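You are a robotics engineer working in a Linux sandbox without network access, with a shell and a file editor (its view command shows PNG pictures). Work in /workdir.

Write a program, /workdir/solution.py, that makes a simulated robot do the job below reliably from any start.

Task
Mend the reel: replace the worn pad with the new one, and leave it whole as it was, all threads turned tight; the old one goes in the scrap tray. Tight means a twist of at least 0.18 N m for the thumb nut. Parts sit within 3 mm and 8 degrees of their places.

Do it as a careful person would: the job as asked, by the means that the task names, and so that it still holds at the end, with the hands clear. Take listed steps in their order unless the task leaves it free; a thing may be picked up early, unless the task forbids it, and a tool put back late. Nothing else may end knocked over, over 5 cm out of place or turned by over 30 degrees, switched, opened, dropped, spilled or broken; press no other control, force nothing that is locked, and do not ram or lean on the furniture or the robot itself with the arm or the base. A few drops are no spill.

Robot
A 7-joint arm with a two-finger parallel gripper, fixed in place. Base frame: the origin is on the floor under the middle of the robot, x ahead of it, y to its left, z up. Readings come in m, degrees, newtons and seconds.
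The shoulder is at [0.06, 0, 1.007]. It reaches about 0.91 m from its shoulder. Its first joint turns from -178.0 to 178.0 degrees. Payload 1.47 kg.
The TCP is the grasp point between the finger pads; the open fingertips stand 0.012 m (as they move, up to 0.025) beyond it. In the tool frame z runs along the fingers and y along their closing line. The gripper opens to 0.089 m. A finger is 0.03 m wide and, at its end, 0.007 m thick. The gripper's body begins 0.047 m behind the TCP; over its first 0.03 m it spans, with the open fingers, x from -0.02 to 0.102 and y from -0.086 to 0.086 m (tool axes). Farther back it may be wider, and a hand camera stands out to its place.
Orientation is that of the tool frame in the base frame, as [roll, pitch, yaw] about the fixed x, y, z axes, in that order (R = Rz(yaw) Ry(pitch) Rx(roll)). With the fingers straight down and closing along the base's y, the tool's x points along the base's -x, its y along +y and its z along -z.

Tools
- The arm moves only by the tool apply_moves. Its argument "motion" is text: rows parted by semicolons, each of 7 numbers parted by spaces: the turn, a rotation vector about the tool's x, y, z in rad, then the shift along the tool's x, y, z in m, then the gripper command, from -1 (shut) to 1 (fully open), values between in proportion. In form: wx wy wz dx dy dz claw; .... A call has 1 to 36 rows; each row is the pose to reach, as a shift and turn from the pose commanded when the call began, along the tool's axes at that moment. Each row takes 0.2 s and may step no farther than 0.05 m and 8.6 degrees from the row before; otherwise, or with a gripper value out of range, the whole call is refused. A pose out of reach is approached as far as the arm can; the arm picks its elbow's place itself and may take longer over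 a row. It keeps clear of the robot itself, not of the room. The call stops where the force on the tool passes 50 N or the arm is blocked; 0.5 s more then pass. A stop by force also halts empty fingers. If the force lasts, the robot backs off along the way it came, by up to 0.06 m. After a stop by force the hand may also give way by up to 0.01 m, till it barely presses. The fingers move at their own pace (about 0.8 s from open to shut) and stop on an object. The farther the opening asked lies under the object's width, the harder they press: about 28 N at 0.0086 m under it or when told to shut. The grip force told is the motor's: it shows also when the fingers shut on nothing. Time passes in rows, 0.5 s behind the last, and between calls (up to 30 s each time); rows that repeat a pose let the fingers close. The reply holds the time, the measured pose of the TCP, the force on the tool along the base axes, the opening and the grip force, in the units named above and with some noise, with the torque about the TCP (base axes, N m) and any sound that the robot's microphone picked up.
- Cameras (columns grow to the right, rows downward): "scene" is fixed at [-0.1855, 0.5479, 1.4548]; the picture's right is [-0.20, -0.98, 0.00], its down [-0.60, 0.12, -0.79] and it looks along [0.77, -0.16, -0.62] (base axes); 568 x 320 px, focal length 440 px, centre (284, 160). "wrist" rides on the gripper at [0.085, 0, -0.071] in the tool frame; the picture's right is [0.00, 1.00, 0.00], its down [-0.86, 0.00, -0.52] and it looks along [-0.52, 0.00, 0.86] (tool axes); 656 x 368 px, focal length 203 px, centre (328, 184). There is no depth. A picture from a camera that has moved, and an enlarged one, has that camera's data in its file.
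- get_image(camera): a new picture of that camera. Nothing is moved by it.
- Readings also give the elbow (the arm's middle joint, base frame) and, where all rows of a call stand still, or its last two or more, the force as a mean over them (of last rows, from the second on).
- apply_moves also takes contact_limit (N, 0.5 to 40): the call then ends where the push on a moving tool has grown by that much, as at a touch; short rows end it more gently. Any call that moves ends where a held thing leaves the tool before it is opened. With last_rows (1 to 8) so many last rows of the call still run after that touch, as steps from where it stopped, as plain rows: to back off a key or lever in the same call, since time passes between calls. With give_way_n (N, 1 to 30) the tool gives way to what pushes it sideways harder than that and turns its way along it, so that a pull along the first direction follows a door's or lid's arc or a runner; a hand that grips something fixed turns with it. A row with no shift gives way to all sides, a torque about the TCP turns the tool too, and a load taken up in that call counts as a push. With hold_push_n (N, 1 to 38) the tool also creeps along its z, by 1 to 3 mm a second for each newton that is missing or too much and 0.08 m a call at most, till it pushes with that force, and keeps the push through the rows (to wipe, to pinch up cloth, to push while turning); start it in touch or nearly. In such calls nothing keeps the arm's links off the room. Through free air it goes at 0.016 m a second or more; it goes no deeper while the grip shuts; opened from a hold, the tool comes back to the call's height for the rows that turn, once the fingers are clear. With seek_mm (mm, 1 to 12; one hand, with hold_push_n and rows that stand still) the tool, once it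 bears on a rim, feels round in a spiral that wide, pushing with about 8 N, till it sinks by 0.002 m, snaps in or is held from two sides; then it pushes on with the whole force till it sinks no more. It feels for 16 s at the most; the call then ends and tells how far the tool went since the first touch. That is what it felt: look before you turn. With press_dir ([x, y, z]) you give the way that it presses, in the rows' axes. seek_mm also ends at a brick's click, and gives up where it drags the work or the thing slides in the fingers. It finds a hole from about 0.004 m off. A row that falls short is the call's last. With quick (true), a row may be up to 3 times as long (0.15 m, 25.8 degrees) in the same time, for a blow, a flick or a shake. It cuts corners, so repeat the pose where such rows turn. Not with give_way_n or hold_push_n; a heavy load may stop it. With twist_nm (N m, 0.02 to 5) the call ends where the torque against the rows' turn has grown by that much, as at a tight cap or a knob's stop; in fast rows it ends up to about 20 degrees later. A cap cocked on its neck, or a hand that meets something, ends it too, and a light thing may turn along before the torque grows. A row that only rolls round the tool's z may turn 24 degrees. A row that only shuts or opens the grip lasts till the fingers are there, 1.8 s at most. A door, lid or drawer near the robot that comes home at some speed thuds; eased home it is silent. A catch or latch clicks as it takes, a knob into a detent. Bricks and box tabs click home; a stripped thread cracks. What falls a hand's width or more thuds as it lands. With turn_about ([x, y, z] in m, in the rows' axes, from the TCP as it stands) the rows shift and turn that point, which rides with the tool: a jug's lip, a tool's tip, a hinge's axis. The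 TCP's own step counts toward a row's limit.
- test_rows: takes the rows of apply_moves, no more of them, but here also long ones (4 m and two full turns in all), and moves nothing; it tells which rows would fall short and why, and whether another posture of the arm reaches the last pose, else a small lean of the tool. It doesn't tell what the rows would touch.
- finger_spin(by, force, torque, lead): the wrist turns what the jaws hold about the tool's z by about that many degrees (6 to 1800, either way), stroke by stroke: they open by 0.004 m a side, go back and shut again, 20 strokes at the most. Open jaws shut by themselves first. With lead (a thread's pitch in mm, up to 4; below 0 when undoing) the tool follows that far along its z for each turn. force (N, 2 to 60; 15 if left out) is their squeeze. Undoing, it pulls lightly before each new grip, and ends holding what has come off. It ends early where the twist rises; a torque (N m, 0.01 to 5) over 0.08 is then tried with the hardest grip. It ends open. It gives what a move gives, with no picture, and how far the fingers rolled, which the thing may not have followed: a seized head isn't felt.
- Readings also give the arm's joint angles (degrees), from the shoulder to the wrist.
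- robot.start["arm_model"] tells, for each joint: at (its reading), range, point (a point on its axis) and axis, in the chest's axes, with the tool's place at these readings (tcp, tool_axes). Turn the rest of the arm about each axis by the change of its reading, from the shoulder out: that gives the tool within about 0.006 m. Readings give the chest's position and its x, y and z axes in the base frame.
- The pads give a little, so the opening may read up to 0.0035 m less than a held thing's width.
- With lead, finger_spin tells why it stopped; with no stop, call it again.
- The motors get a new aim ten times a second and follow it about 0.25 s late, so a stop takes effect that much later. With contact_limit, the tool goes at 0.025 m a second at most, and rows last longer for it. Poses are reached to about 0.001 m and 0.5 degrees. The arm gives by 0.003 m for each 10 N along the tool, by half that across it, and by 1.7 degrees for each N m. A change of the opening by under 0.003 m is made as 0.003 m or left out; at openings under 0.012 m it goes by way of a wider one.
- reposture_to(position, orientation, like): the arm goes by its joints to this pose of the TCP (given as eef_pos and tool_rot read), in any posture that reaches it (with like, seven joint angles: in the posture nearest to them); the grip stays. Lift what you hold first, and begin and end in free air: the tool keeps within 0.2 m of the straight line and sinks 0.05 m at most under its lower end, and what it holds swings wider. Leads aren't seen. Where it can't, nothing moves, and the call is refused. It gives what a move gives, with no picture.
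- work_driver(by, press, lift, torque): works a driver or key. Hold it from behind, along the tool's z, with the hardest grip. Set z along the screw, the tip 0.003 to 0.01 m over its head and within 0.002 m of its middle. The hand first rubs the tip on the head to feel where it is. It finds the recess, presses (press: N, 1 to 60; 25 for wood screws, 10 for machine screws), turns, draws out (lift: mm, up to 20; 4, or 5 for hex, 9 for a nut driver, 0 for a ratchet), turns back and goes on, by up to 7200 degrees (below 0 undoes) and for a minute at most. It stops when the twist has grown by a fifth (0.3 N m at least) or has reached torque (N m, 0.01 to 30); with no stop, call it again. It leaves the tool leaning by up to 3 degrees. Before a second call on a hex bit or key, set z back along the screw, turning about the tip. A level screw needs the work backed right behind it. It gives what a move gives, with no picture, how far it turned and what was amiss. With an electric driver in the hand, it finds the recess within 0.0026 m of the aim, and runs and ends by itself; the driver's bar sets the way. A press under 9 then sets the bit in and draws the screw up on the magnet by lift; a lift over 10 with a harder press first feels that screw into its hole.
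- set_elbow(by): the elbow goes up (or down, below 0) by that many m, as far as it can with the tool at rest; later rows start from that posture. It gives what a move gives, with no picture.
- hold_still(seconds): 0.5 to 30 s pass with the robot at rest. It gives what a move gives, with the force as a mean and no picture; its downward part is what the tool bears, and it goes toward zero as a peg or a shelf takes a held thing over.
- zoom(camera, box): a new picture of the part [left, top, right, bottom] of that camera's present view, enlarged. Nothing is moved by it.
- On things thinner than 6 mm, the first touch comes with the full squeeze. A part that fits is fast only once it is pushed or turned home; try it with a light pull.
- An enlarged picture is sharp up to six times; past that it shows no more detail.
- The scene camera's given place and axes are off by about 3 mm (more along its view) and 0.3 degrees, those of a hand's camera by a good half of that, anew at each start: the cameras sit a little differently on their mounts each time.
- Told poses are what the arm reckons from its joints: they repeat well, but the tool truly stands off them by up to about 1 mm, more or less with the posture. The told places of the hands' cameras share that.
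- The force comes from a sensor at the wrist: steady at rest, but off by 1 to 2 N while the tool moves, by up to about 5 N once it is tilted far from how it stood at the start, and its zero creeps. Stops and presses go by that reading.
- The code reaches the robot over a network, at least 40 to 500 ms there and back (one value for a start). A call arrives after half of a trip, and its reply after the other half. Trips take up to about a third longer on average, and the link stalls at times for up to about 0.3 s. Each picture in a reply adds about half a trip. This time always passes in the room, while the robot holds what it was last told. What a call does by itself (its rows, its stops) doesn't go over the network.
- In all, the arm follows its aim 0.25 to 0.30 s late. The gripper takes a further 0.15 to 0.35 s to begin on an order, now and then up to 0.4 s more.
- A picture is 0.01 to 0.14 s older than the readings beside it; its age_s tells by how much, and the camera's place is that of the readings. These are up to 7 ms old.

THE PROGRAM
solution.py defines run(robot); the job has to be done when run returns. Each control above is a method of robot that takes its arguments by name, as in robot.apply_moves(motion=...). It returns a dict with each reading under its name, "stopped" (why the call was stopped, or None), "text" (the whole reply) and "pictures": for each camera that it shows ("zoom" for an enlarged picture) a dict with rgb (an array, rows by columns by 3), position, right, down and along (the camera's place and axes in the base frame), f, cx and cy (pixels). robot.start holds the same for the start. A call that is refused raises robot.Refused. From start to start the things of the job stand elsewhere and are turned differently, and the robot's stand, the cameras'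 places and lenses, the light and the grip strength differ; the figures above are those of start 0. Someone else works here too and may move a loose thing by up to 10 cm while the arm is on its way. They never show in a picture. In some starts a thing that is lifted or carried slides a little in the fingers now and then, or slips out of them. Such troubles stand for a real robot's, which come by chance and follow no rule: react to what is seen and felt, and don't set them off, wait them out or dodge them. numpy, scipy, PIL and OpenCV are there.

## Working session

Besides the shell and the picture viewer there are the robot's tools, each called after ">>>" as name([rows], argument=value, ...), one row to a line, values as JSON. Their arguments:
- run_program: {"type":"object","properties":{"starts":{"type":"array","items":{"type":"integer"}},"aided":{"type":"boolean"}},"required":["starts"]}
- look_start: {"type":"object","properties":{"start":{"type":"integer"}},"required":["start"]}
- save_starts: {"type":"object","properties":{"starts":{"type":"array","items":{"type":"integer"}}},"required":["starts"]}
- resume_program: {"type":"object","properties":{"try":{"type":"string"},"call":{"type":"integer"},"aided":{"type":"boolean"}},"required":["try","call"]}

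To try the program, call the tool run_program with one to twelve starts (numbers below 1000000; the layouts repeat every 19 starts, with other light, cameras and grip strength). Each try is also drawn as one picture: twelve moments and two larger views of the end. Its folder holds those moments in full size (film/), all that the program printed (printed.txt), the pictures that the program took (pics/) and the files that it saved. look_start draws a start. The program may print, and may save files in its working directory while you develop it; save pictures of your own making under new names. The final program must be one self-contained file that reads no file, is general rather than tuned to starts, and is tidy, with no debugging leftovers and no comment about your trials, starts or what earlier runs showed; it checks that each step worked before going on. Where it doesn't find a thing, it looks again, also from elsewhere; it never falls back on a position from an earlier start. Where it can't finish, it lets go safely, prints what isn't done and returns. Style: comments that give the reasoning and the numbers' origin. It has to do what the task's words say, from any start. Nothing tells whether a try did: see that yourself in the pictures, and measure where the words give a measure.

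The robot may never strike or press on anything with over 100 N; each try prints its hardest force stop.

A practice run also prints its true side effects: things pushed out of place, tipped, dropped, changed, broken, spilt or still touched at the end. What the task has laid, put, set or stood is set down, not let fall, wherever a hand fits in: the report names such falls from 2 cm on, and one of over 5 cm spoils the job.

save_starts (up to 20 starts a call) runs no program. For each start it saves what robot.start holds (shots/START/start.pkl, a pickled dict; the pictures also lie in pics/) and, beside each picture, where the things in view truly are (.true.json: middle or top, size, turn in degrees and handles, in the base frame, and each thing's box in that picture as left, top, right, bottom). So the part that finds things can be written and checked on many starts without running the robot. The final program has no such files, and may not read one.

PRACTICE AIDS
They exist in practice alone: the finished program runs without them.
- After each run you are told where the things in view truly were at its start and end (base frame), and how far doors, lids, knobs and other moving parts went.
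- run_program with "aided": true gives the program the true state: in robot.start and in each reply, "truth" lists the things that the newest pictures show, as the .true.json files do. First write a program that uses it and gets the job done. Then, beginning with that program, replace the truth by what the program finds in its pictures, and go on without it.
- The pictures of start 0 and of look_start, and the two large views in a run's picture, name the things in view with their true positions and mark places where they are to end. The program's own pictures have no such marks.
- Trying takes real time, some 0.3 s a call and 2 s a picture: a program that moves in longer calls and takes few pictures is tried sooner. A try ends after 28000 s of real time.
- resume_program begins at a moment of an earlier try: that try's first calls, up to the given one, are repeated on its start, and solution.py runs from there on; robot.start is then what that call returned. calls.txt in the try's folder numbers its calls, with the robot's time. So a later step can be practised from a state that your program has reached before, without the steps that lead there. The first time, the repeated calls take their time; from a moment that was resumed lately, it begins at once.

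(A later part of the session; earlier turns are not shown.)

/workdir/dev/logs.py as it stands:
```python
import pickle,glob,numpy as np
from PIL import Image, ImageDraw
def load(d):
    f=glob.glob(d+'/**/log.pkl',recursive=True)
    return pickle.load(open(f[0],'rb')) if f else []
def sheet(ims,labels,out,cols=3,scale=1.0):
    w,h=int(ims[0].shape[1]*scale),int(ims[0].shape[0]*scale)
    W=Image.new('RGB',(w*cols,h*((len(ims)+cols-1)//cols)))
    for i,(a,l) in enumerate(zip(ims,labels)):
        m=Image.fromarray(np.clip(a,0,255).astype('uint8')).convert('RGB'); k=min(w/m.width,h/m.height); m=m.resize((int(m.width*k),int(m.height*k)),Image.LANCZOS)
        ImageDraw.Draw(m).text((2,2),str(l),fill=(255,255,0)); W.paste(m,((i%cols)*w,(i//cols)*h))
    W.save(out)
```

```bash
cd /workdir; tail -62 runs/010_start21/log.txt | cut -c1-250; grep -n -B8 -A6 "passed its limit" runs/010_start39/log.txt | cut -c1-250
```

```text
    thumb nut [0.298, 0.397, 0.747] -6.0 0 [0.74, 0.755] 198
    scrap tray [0.444, 0.283, 0.75] 116.0 0 [0.74, 0.76] 198
    worn pad [0.445, 0.284, 0.748] -70.0 0 [0.744, 0.753] 198
199 [3s] mv6  t 373.9 [0.4658, 0.5519, 0.8944] [-179.6, -1.8, -149.7] F [-0.4, 0.0, 0.0] T [0.0, -0.06, 0.02] gap 0.0888 0.1 j7 -156.2  ['out of reach, approached as far as the arm can: row 1 (row 1: joint 4 at its end (1 is at the shoulder); short']
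200 zoom lostnear_nut
201 [3s] mv9  t 375.4 [0.4647, 0.5514, 0.8943] [-179.6, -1.8, -150.2] F [-0.5, 0.1, -0.3] T [-0.03, -0.07, 0.02] gap 0.0888 0.1 j7 -156.0  ['out of reach, approached as far as the arm can: row 1 (row 1: joint 4 at its end (1 is at the shoulder); shor
202 zoom lostnear_nut
203 [3s] mv21  t 377.2 [0.4637, 0.5511, 0.8951] [-179.5, -2.4, -153.8] F [-0.7, 0.0, -0.2] T [-0.01, -0.11, 0.03] gap 0.0888 0.0 j7 -151.9  ['out of reach, approached as far as the arm can: row 1 (row 1: joint 4 at its end (1 is at the shoulder); sho
Traceback (most recent call last):
  File "solution.py", line 231, in robust
    if n==0: first()
             ~~~~~^^
  File "solution.py", line 270, in <lambda>
    s.robust('nut',lambda:s.pick('nut',spots['nut'],0.74,s.heading_at(spots['nut'])),lambda:s.put_on('nut',b+157.5))
                          ~~~~~~^^^^^^^^^^^^^^^^^^^^^^^^^^^^^^^^^^^^^^^^^^^^^^^^^^^^
  File "solution.py", line 195, in pick
    a.grip(0.0); s.held(k,'held')
                 ~~~~~~^^^^^^^^^^
  File "solution.py", line 163, in held
    if a.gap<0.6*P['w']: raise Lost()
                         ^^^^^^^^^^^^
<run_path>.Lost

During handling of the above exception, another exception occurred:

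Traceback (most recent call last):
  File "solution.py", line 290, in run
    try: J(spy).body()
         ~~~~~~~~~~~^^
  File "solution.py", line 270, in body
    s.robust('nut',lambda:s.pick('nut',spots['nut'],0.74,s.heading_at(spots['nut'])),lambda:s.put_on('nut',b+157.5))
    ~~~~~~~~^^^^^^^^^^^^^^^^^^^^^^^^^^^^^^^^^^^^^^^^^^^^^^^^^^^^^^^^^^^^^^^^^^^^^^^^^^^^^^^^^^^^^^^^^^^^^^^^^^^^^^^^
  File "solution.py", line 234, in robust
    except Lost: xy,z=s.recover(k)
                      ~~~~~~~~~^^^
  File "solution.py", line 225, in recover
    a.move(at(p,0.90),heading=bearing(p)+dh); s.zoom(p,0.065,'lostnear_'+k)
    ~~~~~~^^^^^^^^^^^^^^^^^^^^^^^^^^^^^^^^^^
  File "solution.py", line 80, in move
    if not s.send(rows,**options): return False
           ~~~~~~^^^^^^^^^^^^^^^^
  File "solution.py", line 58, in send
    s.read=s.robot.apply_moves(motion=text,**options)
           ~~~~~~~~~~~~~~~~~~~^^^^^^^^^^^^^^^^^^^^^^^
  File "solution.py", line 18, in call
    t0=time.time(); r=getattr(s.r,name)(**kw); s.n+=1; s.note(r); dt=time.time()-t0
                      ~~~~~~~~~~~~~~~~~^^^^^^
Refused: row 1 steps farther than a row can; nothing moved

    reel base [0.436, 0.534, 0.789] -52.0 0 [0.74, 0.838] 203
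    new pad [0.436, 0.533, 0.774] 80.0 0 [0.77, 0.779] 197
    white reel flange [0.436, 0.533, 0.79] -59.0 0 [0.779, 0.801] 203
    satin ribbon roll [0.437, 0.533, 0.795] -52.0 0 [0.783, 0.808] 203
    blue reel flange [0.506, 0.581, 0.757] -36.0 14 [0.737, 0.777] 203
    thumb nut [0.298, 0.397, 0.747] -6.0 0 [0.74, 0.755] 203
    scrap tray [0.444, 0.283, 0.75] 116.0 0 [0.74, 0.76] 203
    worn pad [0.445, 0.284, 0.748] -70.0 0 [0.744, 0.753] 203
279-173 [6s] mv4  t 283.2 [0.4036, 0.5168, 0.8738] [-179.9, 0.0, -148.9] F [-0.3, -0.2, -0.6] T [0.04, -0.05, 0.0] gap 0.0296 27.9 j7 -155.8  
280-174 zoom over_blue
281-INHAND blue over [-1.3 -0.6 -1.3] 0 174
282-175 [10s] mv10 {'contact_limit': 4} t 285.8 [0.4043, 0.5172, 0.8504] [-179.9, -0.1, -148.9] F [-0.2, -0.2, -0.1] T [0.04, -0.04, -0.01] gap 0.0296 27.7 j7 -155.7 STOP in row 8: the force on the tool changed by as much as was aske 
283-DEPTH blue 0.8193 seat 0.808
284-176 zoom down_blue
285-INHAND blue down [-0.5 -0.5 -0.7] 0 176
286-JAM blue
287:177 [55s] mv5 {'hold_push_n': 6, 'seek_mm': 3} t 290.7 [0.4048, 0.5171, 0.8374] [-179.9, -0.1, -148.9] F [-1.1, 0.3, -0.5] T [0.08, -0.08, 0.0] gap 0.0296 28.1 j7 -155.5 STOP in row 5: the force on the tool passed its limit at 50 N (the  ['the to
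288-178 zoom seek_blue
289-INHAND blue seek [-0.1 -0.2 -1.7] 0 178
290-DEPTH2 blue 0.8063
291-179 [10s] mv1  t 292.3 [0.4046, 0.5172, 0.8386] [-180.0, -0.1, -148.9] F [-0.3, -0.3, 0.2] T [0.06, -0.06, 0.0] gap 0.0456 0.0 j7 -155.5  ['stops so far: 1, the hardest at 50 N']
292-180 [2s] mv2  t 293.4 [0.4031, 0.5167, 0.8859] [-180.0, 0.0, -148.9] F [-0.5, -0.2, -0.1] T [0.03, -0.08, -0.01] gap 0.0456 0.1 j7 -155.1  ['stops so far: 1, the hardest at 50 N']
293-181 zoom on_blue
```

```bash
cd /workdir; grep -n -A45 "^172 " runs/010_start21/log.txt | cut -c1-330; echo; grep -B3 -A6 "^JAM" runs/010_start35/log.txt runs/010_start50/log.txt -h | grep "mv\|JAM" | cut -c1-340
```

```text
282:172 [10s] mv8 {'contact_limit': 6} t 333.0 [0.3884, 0.3957, 0.8018] [-179.8, 0.0, -154.6] F [-0.4, 0.1, -0.4] T [-0.02, -0.07, 0.02] gap 0.0296 27.6 j7 -152.3  
283-173 zoom lifted_blue
284-INHAND blue lifted [ 0.2  0.4 -0.3] 0 173
285-174 [19s] mv14  t 338.4 [0.4946, 0.5684, 0.8802] [179.8, 0.6, -150.0] F [-0.5, -0.3, -0.2] T [0.04, -0.09, 0.02] gap 0.0292 28.5 j7 -150.6  
286-175 zoom spindle_blue
287-176 zoom near_blue
288-INHAND blue near [-0.1 -0.5  0.1] 1 176
289-177 [6s] mv4  t 340.8 [0.4753, 0.5574, 0.8783] [-179.9, -0.3, -150.3] F [-0.7, -0.2, -0.2] T [0.02, -0.1, 0.02] gap 0.0292 28.1 j7 -156.0  ['out of reach, approached as far as the arm can: row 2 (row 2: joint 4 at its end (1 is at the shoulder); short']
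290-178 zoom over_blue
291-INHAND blue over [ 0.5 -0.2  0.2] 0 178
292-179 [5s] mv16 {'contact_limit': 4} t 342.5 [0.4739, 0.5575, 0.8757] [-179.9, -0.3, -150.3] F [-0.5, 0.0, -0.1] T [-0.01, -0.07, 0.02] gap 0.0292 28.0 j7 -156.2  ['out of reach, approached as far as the arm can: row 2 (row 2: joint 4 at its end (1 is at the shoulder); short']
293-DEPTH blue 0.8446 seat 0.808
294-180 zoom down_blue
295-INHAND blue down [ 0.2 -0.5 -0.4] 0 180
296-JAM blue
297-181 [43s] mv5 {'hold_push_n': 6, 'seek_mm': 3} t 355.9 [0.4749, 0.5578, 0.8621] [-179.7, -0.8, -150.3] F [-0.7, -0.1, -0.4] T [0.01, -0.1, 0.02] gap 0.0292 28.3 j7 -156.0  ['out of reach, approached as far as the arm can: row 5 (row 5: joint 4 at its end (1 is at the shoulder); short']
298-182 zoom seek_blue
299-INHAND blue seek [ 0.3 -0.7 -0. ] 1 182
300-DEPTH2 blue 0.831
301-183 [7s] mv7 {'contact_limit': 8} t 358.1 [0.4754, 0.5589, 0.851] [-179.7, -0.8, -150.3] F [-0.5, 0.0, 0.0] T [0.0, -0.08, 0.03] gap 0.0292 28.6 j7 -156.2  ['out of reach, approached as far as the arm can: row 4 (row 4: joint 4 at its end (1 is at the shoulder); short']
302-DEPTH3 blue 0.8199
303-184 [11s] mv1  t 359.7 [0.4755, 0.5588, 0.8512] [-179.7, -0.8, -150.3] F [-0.5, -0.3, 0.2] T [0.03, -0.09, 0.02] gap 0.046 0.1 j7 -156.2  
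304-185 [3s] mv2  t 360.7 [0.4745, 0.5592, 0.852] [-179.7, -0.8, -150.3] F [-0.6, 0.1, 0.3] T [-0.02, -0.08, 0.03] gap 0.046 0.0 j7 -156.1  ['out of reach, approached as far as the arm can: row 1 (row 1: joint 4 at its end (1 is at the shoulder); short']
305-186 zoom on_blue
306-    reel base [0.436, 0.534, 0.789] -52.0 0 [0.74, 0.838] 186
307-    new pad [0.436, 0.533, 0.774] 80.0 0 [0.77, 0.779] 186
308-    white reel flange [0.436, 0.533, 0.79] -59.0 0 [0.779, 0.801] 186
309-    satin ribbon roll [0.437, 0.533, 0.795] -52.0 0 [0.783, 0.808] 186
310-    blue reel flange [0.506, 0.581, 0.757] -36.0 14 [0.737, 0.777] 186
311-    thumb nut [0.298, 0.397, 0.747] -6.0 0 [0.74, 0.755] 186
312-    scrap tray [0.444, 0.283, 0.75] 116.0 0 [0.74, 0.76] 186
313-    worn pad [0.445, 0.284, 0.748] -70.0 0 [0.744, 0.753] 186
314-187 [3s] mv8  t 362.6 [0.47, 0.5551, 0.8858] [-179.9, -1.3, -149.7] F [-0.3, -0.2, 0.0] T [0.04, -0.03, 0.02] gap 0.04 0.0 j7 -156.2  ['out of reach, approached as far as the arm can: row 2 (row 2: joint 4 at its end (1 is at the shoulder); short']
315-188 zoom above_nut
316-189 [2s] mv7  t 364.2 [0.47, 0.5551, 0.8855] [-179.9, -1.3, -149.7] F [-0.3, -0.3, -0.1] T [0.04, -0.05, 0.02] gap 0.04 0.1 j7 -156.2  ['out of reach, approached as far as the arm can: row 1 (row 1: joint 4 at its end (1 is at the shoulder); short']
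317-190 zoom low_nut
318-191 [3s] mv36 {'contact_limit': 5} t 365.8 [0.4686, 0.5547, 0.8845] [-179.9, -1.3, -149.7] F [-0.7, 0.3, -0.1] T [-0.05, -0.11, 0.03] gap 0.04 0.1 j7 -156.5  ['out of reach, approached as far as the arm can: row 1 (row 1: joint 4 at its end (1 is at the shoulder); short']
319-192 zoom pre_nut
320-193 [4s] mv1  t 368.0 [0.4685, 0.5548, 0.8846] [-179.9, -1.3, -149.7] F [-0.6, 0.5, -0.1] T [-0.07, -0.09, 0.03] gap 0.0 21.5 j7 -156.5  
321-LOST nut
322-194 [4s] mv1  t 370.0 [0.4685, 0.5548, 0.8846] [-179.9, -1.3, -149.7] F [-0.8, 0.4, 0.0] T [-0.07, -0.12, 0.03] gap 0.0888 0.1 j7 -156.5  
323-195 get_image lost_nut
324-196 [4s] mv8  t 371.8 [0.4667, 0.5524, 0.8942] [-179.6, -1.8, -149.7] F [-0.2, -0.1, -0.2] T [0.0, -0.03, 0.02] gap 0.0888 0.0 j7 -156.0  ['out of reach, approached as far as the arm can: row 2 (row 2: joint 4 at its end (1 is at the shoulder); short']
325-197 get_image lost_nut
326-198 get_image lost_nut
327-    reel base [0.436, 0.534, 0.789] -52.0 0 [0.74, 0.838] 198

JAM new
115 [97s] mv5 {'hold_push_n': 6, 'seek_mm': 3} t 225.3 [0.1752, 0.4586, 0.7924] [180.0, 0.7, -133.0] F [4.3, -0.3, 6.7] T [0.06, 0.0, 0.03] gap 0.0472 26.3 j7 -138.8  ['the tool went since the first touch: [-0.0005, -0.0009, -0.0023]']
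117 [6s] mv1  t 227.4 [0.1752, 0.4586, 0.7924] [180.0, 0.7, -133.0] F [0.0, 0.1, -0.2] T [0.0, 0.0, 0.01] gap 0.0624 0.0 j7 -138.8  
118 [3s] mv3  t 228.8 [0.1711, 0.4571, 0.8821] [-180.0, 0.4, -131.8] F [0.1, -0.1, -0.2] T [0.02, 0.01, 0.01] gap 0.0624 0.1 j7 -147.3  
JAM white
137 [68s] mv5 {'hold_push_n': 6, 'seek_mm': 3} t 262.7 [0.1732, 0.4564, 0.8093] [179.8, 0.2, -130.6] F [0.0, -0.3, 0.2] T [0.01, -0.04, 0.0] gap 0.0227 27.7 j7 -142.1 STOP in row 5: it sank and bears again, or is held from two sides;  ['the tool went since the first touch: [0.0002, -0.0005, -0.0417]']
139 [6s] mv1  t 264.4 [0.1732, 0.4566, 0.8093] [179.8, 0.2, -130.5] F [0.0, -0.1, -0.1] T [0.03, 0.0, 0.01] gap 0.04 0.1 j7 -142.1  
140 [3s] mv2  t 265.5 [0.1751, 0.4593, 0.8848] [-180.0, 0.0, -130.6] F [0.1, 0.0, -0.3] T [0.0, 0.0, 0.02] gap 0.04 0.0 j7 -148.4  
JAM blue
179 [55s] mv5 {'hold_push_n': 6, 'seek_mm': 3} t 316.9 [0.1757, 0.4596, 0.8388] [180.0, 0.3, -128.8] F [0.0, -0.1, 0.7] T [-0.02, 0.0, 0.01] gap 0.0288 27.6 j7 -143.3 STOP in row 5: it sank and bears again, or is held from two sides;  ['the tool went since the first touch: [0.0005, -0.0004, -0.0128]']
181 [11s] mv1  t 318.7 [0.1757, 0.4597, 0.8388] [180.0, 0.3, -128.8] F [-0.1, 0.0, -0.1] T [-0.01, -0.01, 0.01] gap 0.0461 0.0 j7 -143.3  
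182 [3s] mv2  t 319.8 [0.1748, 0.4588, 0.8855] [179.9, 0.3, -128.7] F [-0.1, 0.0, 0.3] T [-0.02, 0.01, 0.0] gap 0.0461 0.1 j7 -148.3  
JAM new
115 [73s] mv5 {'hold_push_n': 6, 'seek_mm': 3} t 221.7 [0.343, 0.2916, 0.7941] [179.8, -0.1, -159.6] F [0.4, -0.1, -0.2] T [0.03, -0.06, 0.0] gap 0.0464 27.5 j7 -151.2 STOP in row 5: it sank and bears again, or is held from two sides;  ['the tool went since the first touch: [-0.0019, -0.0016, -0.0006]']
117 [5s] mv1  t 223.5 [0.3429, 0.2916, 0.794] [179.8, -0.1, -159.6] F [-0.5, -0.3, -0.6] T [0.04, -0.06, -0.01] gap 0.0616 0.1 j7 -151.2  
118 [3s] mv3  t 224.9 [0.3432, 0.2927, 0.885] [179.8, 0.0, -159.5] F [-0.5, -0.3, -0.5] T [0.04, -0.06, 0.0] gap 0.0616 0.1 j7 -157.2  
JAM white
137 [51s] mv5 {'hold_push_n': 6, 'seek_mm': 3} t 254.5 [0.3432, 0.292, 0.8108] [-179.9, 0.3, -158.9] F [-0.2, -0.3, -0.1] T [0.05, -0.04, 0.0] gap 0.0239 28.6 j7 -152.3 STOP in row 5: it sank and bears again, or is held from two sides;  ['the tool went since the first touch: [-0.0004, -0.0002, -0.0375]']
139 [7s] mv1  t 256.2 [0.3432, 0.2921, 0.8108] [-179.9, 0.3, -158.9] F [-0.1, -0.1, -0.4] T [0.01, -0.01, -0.01] gap 0.0395 0.0 j7 -152.3  
140 [3s] mv2  t 257.6 [0.3429, 0.2922, 0.8854] [179.8, 0.1, -158.9] F [-0.6, -0.2, -0.8] T [0.03, -0.08, -0.01] gap 0.0395 0.1 j7 -158.3  
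```

```bash
cd /workdir; for s in 50 38 27; do echo == $s; sed -n '/^DEPTH nut/,$p' runs/010_start$s/log.txt | grep -v "zoom\|^    " | cut -c1-230; done
```

```text
== 50
DEPTH nut 0.8373 seat 0.824
INHAND nut down [-1.1 -0.4 -0.2] 4 198
199 [51s] mv15 {'hold_push_n': 4} t 335.1 [0.3429, 0.2911, 0.858] [180.0, -0.1, -111.8] F [-3.2, -4.5, 6.0] T [0.05, 0.04, 0.02] gap 0.03 27.5 j7 154.7  
200 [20s] mv3 {'contact_limit': 3} t 336.7 [0.3429, 0.2911, 0.858] [180.0, -0.1, -111.8] F [-0.4, -1.7, -1.0] T [0.1, -0.03, 0.01] gap 0.03 28.0 j7 154.6 STOP in row 3: the force on the tool changed by as much as was aske 
PULL 0 True
201 [13s] mv1  t 337.7 [0.3429, 0.2911, 0.858] [180.0, -0.2, -111.8] F [-0.8, -3.3, 0.2] T [0.08, -0.04, 0.03] gap 0.03 27.9 j7 154.7  
{'name': 'thumb nut', 'centre': [0.343, 0.292, 0.838], 'size': [0.03, 0.03, 0.015], 'yaw': -18.0, 'tilt': 0, 'foot_top_z': [0.83, 0.845], 'n': 202}
203 [20s] mv15  t 342.3 [0.343, 0.2916, 0.8583] [-180.0, 0.3, -156.6] F [-0.5, -0.9, -0.9] T [0.12, -0.06, -0.01] gap 0.038 0.0 j7 -159.2  
204 [57s] mv15 {'hold_push_n': 4} t 347.5 [0.343, 0.2913, 0.8572] [-179.8, -0.3, -111.5] F [-1.5, -4.6, 3.9] T [0.0, 0.09, 0.03] gap 0.03 27.8 j7 155.8  
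205 [19s] mv3 {'contact_limit': 3} t 349.1 [0.343, 0.2913, 0.8572] [-179.8, -0.2, -111.6] F [0.5, -1.3, -1.1] T [0.0, 0.07, 0.0] gap 0.03 28.0 j7 155.8 STOP in row 3: the force on the tool changed by as much as was aske 
PULL 1 True
206 [10s] mv1  t 350.0 [0.343, 0.2913, 0.8572] [-179.8, -0.3, -111.6] F [0.4, -2.9, -1.0] T [-0.02, -0.03, 0.01] gap 0.03 28.3 j7 155.9  
{'name': 'thumb nut', 'centre': [0.343, 0.292, 0.837], 'size': [0.03, 0.03, 0.015], 'yaw': 27.0, 'tilt': 0, 'foot_top_z': [0.829, 0.844], 'n': 207}
208 [26s] mv15  t 355.0 [0.3428, 0.2922, 0.8583] [179.9, 0.2, -156.4] F [0.1, -0.2, -1.0] T [0.02, 0.02, 0.0] gap 0.038 0.0 j7 -159.1  
209 [46s] mv15 {'twist_nm': 0.15} t 359.1 [0.3431, 0.2915, 0.8571] [180.0, 0.0, -111.9] F [0.2, -2.9, 0.1] T [0.02, 0.0, 0.02] gap 0.03 27.5 j7 156.0  
210 [18s] mv3 {'contact_limit': 3} t 360.4 [0.3432, 0.2915, 0.8571] [179.9, 0.0, -111.9] F [0.5, -1.3, -0.5] T [0.02, 0.05, 0.0] gap 0.03 28.3 j7 155.9 STOP in row 3: the force on the tool changed by as much as was aske 
PULL 2 True
211 [11s] mv1  t 361.4 [0.3432, 0.2915, 0.8571] [179.9, 0.0, -111.9] F [0.2, -0.5, -0.5] T [0.01, 0.04, 0.0] gap 0.03 28.3 j7 155.9  
{'name': 'thumb nut', 'centre': [0.343, 0.292, 0.836], 'size': [0.03, 0.03, 0.015], 'yaw': 72.0, 'tilt': 0, 'foot_top_z': [0.828, 0.843], 'n': 212}
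213 [19s] mv15  t 366.1 [0.3434, 0.2924, 0.8574] [180.0, 0.0, -156.4] F [-0.1, -0.1, -1.2] T [0.0, -0.01, 0.0] gap 0.038 0.1 j7 -158.8  
214 [51s] mv15 {'twist_nm': 0.15} t 370.5 [0.3432, 0.2918, 0.8561] [180.0, 0.1, -111.8] F [2.7, 0.0, -0.9] T [0.02, 0.02, 0.02] gap 0.03 27.7 j7 156.2  
{'name': 'thumb nut', 'centre': [0.343, 0.292, 0.835], 'size': [0.03, 0.03, 0.015], 'yaw': 117.0, 'tilt': 0, 'foot_top_z': [0.827, 0.842], 'n': 215}
216 [19s] mv15  t 375.0 [0.3428, 0.2917, 0.8562] [179.9, 0.1, -156.7] F [0.4, -0.1, -0.9] T [0.0, 0.05, -0.01] gap 0.038 0.1 j7 -158.5  
217 [48s] mv15 {'twist_nm': 0.15} t 379.1 [0.3427, 0.291, 0.8549] [180.0, -0.2, -111.9] F [-0.1, -2.8, -0.6] T [0.03, -0.02, 0.02] gap 0.03 28.2 j7 156.5  
{'name': 'thumb nut', 'centre': [0.343, 0.292, 0.834], 'size': [0.03, 0.03, 0.015], 'yaw': 162.0, 'tilt': 0, 'foot_top_z': [0.826, 0.841], 'n': 218}
219 [20s] mv15  t 383.6 [0.3426, 0.2924, 0.8545] [179.9, -0.2, -156.3] F [-0.1, -0.4, -1.0] T [0.05, -0.01, 0.0] gap 0.038 0.1 j7 -158.7  
220 [105s] mv36 {'twist_nm': 0.15} t 392.3 [0.343, 0.2914, 0.8533] [-179.9, -0.2, -112.0] F [0.1, -3.0, -0.3] T [0.01, -0.01, 0.03] gap 0.03 28.0 j7 156.9  
{'name': 'thumb nut', 'centre': [0.343, 0.292, 0.832], 'size': [0.03, 0.03, 0.015], 'yaw': -154.0, 'tilt': 0, 'foot_top_z': [0.825, 0.84], 'n': 221}
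222 [21s] mv15  t 396.8 [0.3428, 0.2919, 0.8535] [180.0, 0.0, -156.5] F [-0.1, -0.3, -1.4] T [0.04, 0.0, -0.01] gap 0.038 0.0 j7 -158.4  
223 [106s] mv36 {'twist_nm': 0.15} t 405.6 [0.3433, 0.2924, 0.8526] [-179.9, -0.4, -109.1] F [0.7, 1.0, -1.0] T [-0.01, 0.05, -0.15] gap 0.0296 27.9 j7 154.5 STOP in row 36: the torque grew by the amount asked; the commanded  
224 [8s] mv1  t 406.6 [0.3432, 0.2922, 0.8526] [-179.9, -0.3, -110.4] F [0.0, -0.3, -0.7] T [0.0, -0.03, 0.15] gap 0.0296 28.0 j7 155.7  
225 [8s] mv1  t 407.6 [0.3433, 0.2922, 0.8526] [-179.9, -0.3, -112.5] F [-0.1, -0.2, -1.3] T [0.04, -0.03, 0.12] gap 0.0296 27.8 j7 157.8  
226 [8s] mv1  t 408.6 [0.3433, 0.2922, 0.8526] [-179.9, -0.3, -114.7] F [-0.4, 0.0, -1.0] T [-0.02, -0.08, 0.09] gap 0.0293 27.9 j7 159.9  
227 [7s] mv1  t 409.6 [0.3433, 0.2922, 0.8526] [-179.9, -0.4, -116.9] F [-0.3, -0.1, -0.9] T [0.01, -0.11, 0.01] gap 0.0289 28.3 j7 162.1  
228 [7s] mv1  t 410.6 [0.3434, 0.2922, 0.8526] [-179.9, -0.4, -118.8] F [-0.1, -0.5, -0.9] T [0.06, -0.02, 0.02] gap 0.0289 27.8 j7 164.0  
229 [8s] mv1  t 411.8 [0.3434, 0.2922, 0.8526] [180.0, -0.4, -120.9] F [-0.2, 0.2, -0.9] T [-0.04, -0.03, -0.05] gap 0.0283 28.3 j7 166.1  
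230 [7s] mv1  t 412.8 [0.3434, 0.2922, 0.8526] [-180.0, -0.4, -123.1] F [-0.2, 0.0, -1.4] T [-0.02, -0.06, -0.06] gap 0.0279 28.1 j7 168.3  
231 [8s] mv1  t 413.8 [0.3435, 0.2923, 0.8526] [-180.0, -0.4, -124.4] F [0.1, 0.3, -1.1] T [-0.06, -0.05, 0.18] gap 0.0279 28.0 j7 169.6  
232 [8s] mv1  t 414.8 [0.3435, 0.2923, 0.8526] [-180.0, -0.4, -126.4] F [-0.4, -0.2, -0.8] T [0.01, 0.01, 0.19] gap 0.0279 27.9 j7 171.6  
233 [8s] mv1  t 415.7 [0.3435, 0.2923, 0.8526] [-180.0, -0.4, -128.4] F [-0.1, -0.7, -0.4] T [0.04, 0.05, 0.23] gap 0.0279 27.7 j7 173.5  
235 [10s] mv1  t 417.7 [0.3436, 0.2923, 0.8526] [-180.0, -0.4, -128.9] F [-0.2, -0.3, -0.7] T [0.04, -0.02, 0.0] gap 0.0401 0.0 j7 174.0  
236 [3s] mv2  t 418.9 [0.3428, 0.2924, 0.9] [-179.8, 0.4, -128.9] F [-0.3, 0.1, -0.6] T [-0.02, -0.05, 0.0] gap 0.0401 0.0 j7 171.3  
238 [11s] mv22  t 424.4 [0.2945, 0.2419, 0.9797] [179.9, 0.0, 36.0] F [-0.7, 0.1, -1.1] T [-0.02, -0.09, 0.0] gap 0.0401 0.0 j7 8.0  
239 [12s] mv22  t 429.6 [0.2464, 0.1926, 1.0604] [-180.0, 0.1, -159.2] F [-0.2, -0.1, -1.0] T [0.03, -0.01, 0.0] gap 0.0401 0.0 j7 -136.4  
240 get_image end
== 38
DEPTH nut 0.8373 seat 0.824
INHAND nut down [-1.5 -0.5  5.8] 0 211
212 [62s] mv15 {'hold_push_n': 4} t 404.4 [0.4424, 0.559, 0.8638] [-179.8, 0.1, -101.9] F [-1.1, -1.4, 4.6] T [-0.02, -0.22, 0.03] gap 0.0276 27.6 j7 143.1  
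213 [19s] mv3 {'contact_limit': 3} t 405.8 [0.4424, 0.559, 0.8638] [-179.8, 0.1, -101.9] F [1.8, 1.4, -0.2] T [0.06, -0.22, -0.01] gap 0.0276 27.7 j7 143.2  
PULL 0 False
214 [14s] mv1  t 406.9 [0.4424, 0.559, 0.8638] [-179.8, 0.1, -101.9] F [0.7, -0.2, 3.8] T [-0.01, -0.17, -0.02] gap 0.0276 28.0 j7 143.2  
{'name': 'thumb nut', 'centre': [0.443, 0.56, 0.838], 'size': [0.03, 0.03, 0.015], 'yaw': -34.0, 'tilt': 0, 'foot_top_z': [0.83, 0.845], 'n': 215}
216 [23s] mv15  t 412.0 [0.4406, 0.5592, 0.861] [179.9, -0.2, -146.6] F [-0.3, -0.1, -0.4] T [0.01, -0.03, 0.0] gap 0.038 0.1 j7 -151.9  
217 [62s] mv15 {'hold_push_n': 4} t 417.2 [0.4424, 0.5583, 0.8599] [-179.6, -0.1, -101.6] F [-1.8, -4.0, 5.6] T [-0.01, -0.19, 0.0] gap 0.0276 28.4 j7 145.1  
218 [21s] mv3 {'contact_limit': 3} t 418.6 [0.4424, 0.5584, 0.8599] [-179.7, -0.2, -101.6] F [1.4, -2.0, -0.1] T [0.01, -0.26, 0.01] gap 0.0276 28.1 j7 145.2  
PULL 1 False
219 [15s] mv1  t 419.7 [0.4424, 0.5584, 0.8599] [-179.7, -0.2, -101.7] F [1.1, -2.4, 1.2] T [-0.06, -0.26, -0.02] gap 0.0276 27.3 j7 145.3  
{'name': 'thumb nut', 'centre': [0.443, 0.56, 0.837], 'size': [0.03, 0.03, 0.015], 'yaw': 11.0, 'tilt': 0, 'foot_top_z': [0.829, 0.844], 'n': 220}
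221 [19s] mv15  t 424.4 [0.4408, 0.5596, 0.8578] [179.8, 0.1, -146.7] F [0.0, 0.1, -0.4] T [-0.02, -0.02, 0.01] gap 0.038 0.0 j7 -149.5  
222 [65s] mv15 {'twist_nm': 0.15} t 429.6 [0.4413, 0.5561, 0.8573] [180.0, -0.2, -102.2] F [-1.2, -6.4, 0.7] T [-0.16, -0.01, 0.03] gap 0.0276 28.1 j7 145.6  
223 [17s] mv3 {'contact_limit': 3} t 431.2 [0.4413, 0.5562, 0.8573] [179.9, -0.3, -102.5] F [-1.6, -5.1, 0.1] T [0.0, -0.03, 0.03] gap 0.0276 27.2 j7 146.0 STOP in row 3: the force on the tool changed by as much as was aske 
PULL 2 True
224 [12s] mv1  t 432.2 [0.4413, 0.5562, 0.8573] [179.9, -0.3, -102.5] F [-1.4, -5.9, -0.3] T [-0.16, -0.06, -0.01] gap 0.0276 27.5 j7 146.0  
{'name': 'thumb nut', 'centre': [0.442, 0.558, 0.836], 'size': [0.03, 0.03, 0.015], 'yaw': 55.0, 'tilt': 0, 'foot_top_z': [0.828, 0.843], 'n': 225}
226 [21s] mv15  t 437.3 [0.4407, 0.5593, 0.8586] [180.0, 0.0, -146.6] F [-0.3, 0.2, -0.3] T [-0.03, -0.06, 0.0] gap 0.038 0.1 j7 -149.3  
227 [55s] mv15 {'twist_nm': 0.15} t 441.9 [0.4415, 0.5582, 0.8576] [-179.8, 0.0, -101.9] F [2.2, -1.5, -0.1] T [0.03, -0.04, 0.02] gap 0.0276 27.7 j7 146.2  
{'name': 'thumb nut', 'centre': [0.442, 0.558, 0.834], 'size': [0.03, 0.03, 0.015], 'yaw': 100.0, 'tilt': 0, 'foot_top_z': [0.827, 0.842], 'n': 228}
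229 [22s] mv15  t 446.6 [0.441, 0.5592, 0.8577] [-179.9, 0.1, -146.7] F [0.0, -0.1, -0.4] T [0.01, -0.02, 0.0] gap 0.038 0.1 j7 -148.6  
230 [53s] mv15 {'twist_nm': 0.15} t 450.8 [0.4418, 0.5582, 0.8568] [-180.0, 0.2, -102.1] F [2.4, -0.9, -0.1] T [-0.02, -0.04, 0.03] gap 0.0276 27.3 j7 146.3  
{'name': 'thumb nut', 'centre': [0.442, 0.558, 0.833], 'size': [0.03, 0.03, 0.015], 'yaw': 145.0, 'tilt': 0, 'foot_top_z': [0.826, 0.841], 'n': 231}
232 [19s] mv15  t 455.5 [0.4407, 0.5589, 0.8571] [180.0, 0.1, -146.6] F [-0.2, 0.1, -0.2] T [-0.02, -0.03, 0.0] gap 0.038 0.0 j7 -148.6  
233 [66s] mv15 {'twist_nm': 0.15} t 461.1 [0.4418, 0.5584, 0.8558] [-179.8, 0.1, -102.4] F [2.2, -1.6, 0.0] T [0.02, -0.06, 0.03] gap 0.0276 28.5 j7 146.2  
{'name': 'thumb nut', 'centre': [0.442, 0.558, 0.832], 'size': [0.03, 0.03, 0.015], 'yaw': -170.0, 'tilt': 0, 'foot_top_z': [0.825, 0.84], 'n': 234}
235 [19s] mv15  t 465.9 [0.4411, 0.5588, 0.8551] [-180.0, 0.1, -146.4] F [0.0, 0.2, -0.2] T [-0.02, -0.01, 0.01] gap 0.038 0.0 j7 -148.9  
236 [103s] mv36 {'twist_nm': 0.15} t 473.9 [0.4419, 0.5582, 0.8551] [-179.8, 0.0, -60.3] F [0.1, -0.9, -0.3] T [0.12, -0.26, -0.17] gap 0.0276 28.3 j7 106.6 STOP in row 33: the torque grew by the amount asked; the commanded  
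237 [8s] mv1  t 474.9 [0.4419, 0.5582, 0.8551] [-179.8, 0.0, -61.5] F [0.2, -0.5, 0.1] T [-0.01, -0.13, 0.23] gap 0.0276 28.1 j7 107.8  
238 [9s] mv1  t 475.9 [0.4418, 0.5582, 0.8551] [-179.8, -0.1, -63.5] F [1.2, 0.0, -0.3] T [0.16, -0.14, 0.17] gap 0.0276 28.3 j7 109.7  
239 [9s] mv1  t 477.0 [0.4418, 0.5582, 0.8551] [-179.8, -0.1, -65.4] F [-0.5, -1.3, 0.5] T [-0.09, -0.04, 0.29] gap 0.0276 27.8 j7 111.5  
240 [9s] mv1  t 478.0 [0.4418, 0.5582, 0.8551] [-179.8, 0.0, -67.5] F [1.2, 0.6, -0.1] T [-0.04, 0.08, 0.32] gap 0.0276 27.6 j7 113.5  
241 [8s] mv1  t 479.0 [0.4418, 0.5582, 0.855] [-179.8, 0.0, -69.2] F [-1.0, -1.4, 0.5] T [-0.01, -0.11, 0.35] gap 0.0276 28.1 j7 115.1  
242 [8s] mv1  t 480.0 [0.4418, 0.5582, 0.855] [-179.8, 0.0, -71.4] F [0.2, 0.1, -0.3] T [0.1, -0.14, 0.31] gap 0.0276 28.0 j7 117.2  
243 [8s] mv1  t 481.1 [0.4418, 0.5582, 0.855] [-179.9, 0.0, -73.3] F [0.4, 0.1, -0.3] T [0.08, -0.13, 0.4] gap 0.028 27.5 j7 119.0  
245 [11s] mv1  t 482.9 [0.4419, 0.5581, 0.8551] [-179.9, 0.0, -74.1] F [-0.1, -0.2, -0.4] T [0.03, -0.02, 0.0] gap 0.04 0.0 j7 119.7  
246 [3s] mv2  t 484.3 [0.442, 0.5579, 0.9005] [-179.9, 0.0, -74.1] F [-0.1, 0.1, -0.4] T [-0.02, -0.02, 0.0] gap 0.04 0.0 j7 120.6  
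248 [11s] mv19  t 489.6 [0.4021, 0.5014, 0.9795] [-179.9, 0.0, 68.3] F [0.1, 0.1, -0.4] T [-0.01, -0.01, 0.0] gap 0.04 0.1 j7 -14.0  
249 [9s] mv19  t 494.2 [0.3643, 0.4442, 1.0597] [179.8, 0.1, -149.3] F [-0.1, -0.4, -0.4] T [0.04, -0.04, 0.01] gap 0.04 0.0 j7 -153.6  
250 get_image end
== 27
DEPTH nut 0.8317 seat 0.824
INHAND nut down [0.4 0.2 0.2] 0 194
195 [58s] mv15 {'hold_push_n': 4} t 321.4 [0.3422, 0.5398, 0.8583] [-179.9, 0.0, -95.4] F [0.0, -1.1, 3.0] T [-0.12, 0.07, 0.03] gap 0.0276 27.5 j7 145.5  
196 [17s] mv2 {'contact_limit': 3} t 322.9 [0.3422, 0.5398, 0.8583] [-179.9, 0.0, -95.3] F [0.6, 0.3, -0.6] T [-0.07, 0.07, -0.03] gap 0.0276 27.9 j7 145.3 STOP in row 2: the force on the tool changed by as much as was aske 
PULL 0 True
197 [10s] mv1  t 323.9 [0.3422, 0.5398, 0.8583] [-179.9, 0.0, -95.2] F [0.6, 0.3, -0.3] T [-0.06, 0.08, -0.02] gap 0.0276 28.3 j7 145.3  
{'name': 'thumb nut', 'centre': [0.342, 0.54, 0.838], 'size': [0.03, 0.03, 0.015], 'yaw': 62.0, 'tilt': 0, 'foot_top_z': [0.83, 0.845], 'n': 198}
199 [17s] mv15  t 328.4 [0.3418, 0.541, 0.8588] [180.0, 0.0, -139.9] F [0.3, 0.3, 0.1] T [-0.04, 0.05, 0.01] gap 0.0379 0.0 j7 -146.8  
200 [53s] mv15 {'hold_push_n': 4} t 333.6 [0.3423, 0.5396, 0.8571] [180.0, 0.0, -95.2] F [-1.5, -1.3, 4.0] T [-0.14, 0.07, 0.03] gap 0.0276 28.0 j7 147.7  
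201 [17s] mv2 {'contact_limit': 3} t 335.6 [0.3423, 0.5396, 0.8571] [180.0, 0.0, -95.2] F [0.9, -0.8, -2.2] T [-0.04, 0.02, -0.01] gap 0.0276 27.8 j7 147.7  
PULL 1 False
202 [10s] mv1  t 336.6 [0.3423, 0.5396, 0.8571] [180.0, 0.0, -95.2] F [0.2, -3.6, -0.4] T [-0.09, 0.04, -0.01] gap 0.0276 28.3 j7 147.7  
{'name': 'thumb nut', 'centre': [0.342, 0.54, 0.837], 'size': [0.03, 0.03, 0.015], 'yaw': 107.0, 'tilt': 0, 'foot_top_z': [0.829, 0.844], 'n': 203}
204 [18s] mv15  t 341.2 [0.3421, 0.5403, 0.8562] [179.9, 0.1, -140.0] F [0.0, 0.3, 0.2] T [-0.04, 0.01, 0.01] gap 0.0379 0.0 j7 -144.6  
205 [50s] mv15 {'twist_nm': 0.15} t 345.6 [0.3424, 0.5396, 0.8554] [179.9, -0.2, -95.6] F [0.5, -2.5, 0.2] T [-0.07, 0.1, 0.05] gap 0.0276 27.9 j7 148.0  
206 [16s] mv2 {'contact_limit': 3} t 346.9 [0.3424, 0.5396, 0.8554] [179.9, -0.2, -95.3] F [0.9, -0.9, -0.2] T [-0.06, 0.08, -0.01] gap 0.0276 28.1 j7 147.8 STOP in row 2: the force on the tool changed by as much as was aske 
PULL 2 True
207 [11s] mv1  t 347.9 [0.3424, 0.5396, 0.8554] [179.9, -0.2, -95.3] F [1.1, -1.9, -0.2] T [-0.04, 0.07, 0.0] gap 0.0276 27.6 j7 147.8  
{'name': 'thumb nut', 'centre': [0.342, 0.54, 0.836], 'size': [0.03, 0.03, 0.015], 'yaw': 152.0, 'tilt': 0, 'foot_top_z': [0.828, 0.843], 'n': 208}
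209 [19s] mv15  t 353.4 [0.3419, 0.5405, 0.8556] [-180.0, 0.0, -140.0] F [0.2, 0.3, 0.2] T [-0.04, 0.05, 0.01] gap 0.0379 0.0 j7 -144.4  
210 [48s] mv15 {'twist_nm': 0.15} t 357.6 [0.3423, 0.54, 0.8546] [-179.9, 0.0, -95.2] F [0.0, 0.4, -0.4] T [-0.02, 0.07, 0.0] gap 0.0276 27.4 j7 147.6  
{'name': 'thumb nut', 'centre': [0.342, 0.54, 0.834], 'size': [0.03, 0.03, 0.015], 'yaw': -163.0, 'tilt': 0, 'foot_top_z': [0.827, 0.842], 'n': 211}
212 [18s] mv15  t 362.2 [0.3411, 0.54, 0.8546] [179.9, 0.1, -139.7] F [-0.1, 0.7, 0.0] T [-0.08, 0.02, 0.02] gap 0.0379 0.0 j7 -144.7  
213 [49s] mv15 {'twist_nm': 0.15} t 366.4 [0.3423, 0.5397, 0.8534] [-180.0, 0.0, -95.4] F [0.6, -2.0, 0.0] T [-0.05, 0.04, 0.0] gap 0.0276 27.8 j7 147.7  
{'name': 'thumb nut', 'centre': [0.342, 0.54, 0.833], 'size': [0.03, 0.03, 0.015], 'yaw': -118.0, 'tilt': 0, 'foot_top_z': [0.826, 0.841], 'n': 214}
215 [18s] mv15  t 371.0 [0.3419, 0.5404, 0.8534] [179.9, 0.2, -140.0] F [0.1, 0.2, -0.4] T [-0.03, 0.03, 0.01] gap 0.0379 0.0 j7 -144.5  
216 [104s] mv36 {'twist_nm': 0.15} t 379.5 [0.3424, 0.54, 0.8522] [179.9, 0.0, -95.2] F [0.1, 0.7, 0.0] T [-0.09, 0.05, 0.03] gap 0.0276 27.4 j7 148.1  
{'name': 'thumb nut', 'centre': [0.342, 0.54, 0.832], 'size': [0.03, 0.03, 0.015], 'yaw': -73.0, 'tilt': 0, 'foot_top_z': [0.825, 0.84], 'n': 217}
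218 [18s] mv15  t 384.1 [0.3413, 0.5402, 0.8525] [179.9, -0.1, -139.8] F [0.1, 0.2, -0.6] T [-0.03, 0.03, 0.01] gap 0.0379 0.1 j7 -143.9  
219 [93s] mv36 {'twist_nm': 0.15} t 392.0 [0.3424, 0.5399, 0.8514] [-180.0, -0.2, -52.1] F [0.6, 0.1, 0.4] T [-0.38, 0.29, -0.07] gap 0.0276 28.4 j7 108.1 STOP in row 33: the torque grew by the amount asked; the commanded  
220 [10s] mv1  t 393.0 [0.3424, 0.5399, 0.8514] [-180.0, -0.2, -53.4] F [1.4, 0.7, -0.6] T [-0.24, 0.25, 0.21] gap 0.0276 28.1 j7 109.4  
221 [10s] mv1  t 394.0 [0.3424, 0.5399, 0.8513] [180.0, -0.2, -55.2] F [2.1, 1.2, -0.3] T [0.06, 0.1, 0.17] gap 0.0276 28.1 j7 111.1  
222 [9s] mv1  t 395.0 [0.3424, 0.5399, 0.8513] [180.0, -0.2, -57.2] F [1.2, 0.2, 0.0] T [0.19, -0.05, 0.26] gap 0.0276 27.9 j7 113.0  
223 [8s] mv1  t 395.9 [0.3424, 0.5399, 0.8513] [-180.0, -0.2, -59.3] F [1.3, 0.9, -0.4] T [0.13, 0.05, 0.2] gap 0.0276 28.1 j7 114.8  
224 [7s] mv1  t 396.9 [0.3424, 0.5399, 0.8513] [-180.0, -0.2, -61.1] F [0.5, -0.1, 0.1] T [-0.11, 0.27, 0.36] gap 0.0276 28.2 j7 116.6  
226 [9s] mv1  t 398.7 [0.3424, 0.5399, 0.8513] [179.9, -0.2, -61.9] F [0.3, 0.2, 0.0] T [-0.03, 0.07, 0.0] gap 0.0401 0.2 j7 117.2  
227 [2s] mv2  t 399.9 [0.3428, 0.5394, 0.9001] [179.9, -0.2, -61.9] F [0.5, 0.3, -1.0] T [-0.05, 0.09, 0.0] gap 0.0401 0.1 j7 118.0  
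229 [9s] mv19  t 404.9 [0.3095, 0.4779, 0.98] [-179.9, 0.0, 78.0] F [0.6, 0.5, -0.5] T [-0.07, 0.1, 0.0] gap 0.0401 0.0 j7 -15.2  
230 [9s] mv19  t 409.4 [0.277, 0.4152, 1.0598] [-179.9, 0.3, -142.7] F [0.1, 0.3, -0.3] T [-0.05, 0.01, 0.01] gap 0.0401 0.1 j7 -155.1  
231 get_image end
```

```bash
cd /workdir; grep -c "out of reach" runs/010_*/log.txt; grep -h "^177 " runs/010_start39/log.txt; grep -n "177\b" runs/010_start39/calls.txt | head -3 | cut -c1-600; cat > /tmp/v.py <<'E'
import sys,re; sys.path.insert(0,'dev')
from logs import *
import glob
S=[]
for d in sys.argv[1].split(','):
  for dd in sorted(glob.glob('runs/'+d)):
    L=load(dd); S+=[(dd[-3:],l) for l in L if re.fullmatch(sys.argv[2],l['tag'])]
cols=int(sys.argv[3]) if len(sys.argv)>3 else 3
sheet([l['pic']['rgb'] for d,l in S],[f"{d} {l['n']} {l['tag']} gap {l['gap']}" for d,l in S],'m1.png',cols,3/cols)
print(len(S))
E
python /tmp/v.py 010_start29 '(above|pre|over|on)_.*' 5
```

```text
runs/010_start21/log.txt:13
runs/010_start23/log.txt:0
runs/010_start26/log.txt:0
runs/010_start27/log.txt:0
runs/010_start28/log.txt:0
runs/010_start29/log.txt:0
runs/010_start33/log.txt:0
runs/010_start35/log.txt:0
runs/010_start38/log.txt:5
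runs/010_start39/log.txt:0
runs/010_start50/log.txt:0
runs/010_start55/log.txt:6
177 [55s] mv5 {'hold_push_n': 6, 'seek_mm': 3} t 290.7 [0.4048, 0.5171, 0.8374] [-179.9, -0.1, -148.9] F [-1.1, 0.3, -0.5] T [0.08, -0.08, 0.0] gap 0.0296 28.1 j7 -155.5 STOP in row 5: the force on the tool passed its limit at 50 N (the  ['the tool went since the first touch: [0.0003, -0.0003, -0.0011]', 'stops so far: 1, the hardest at 50 N']
92:92 177.2 s apply_moves
93:93 177.4 s zoom
177:177 290.7 s apply_moves
28
```

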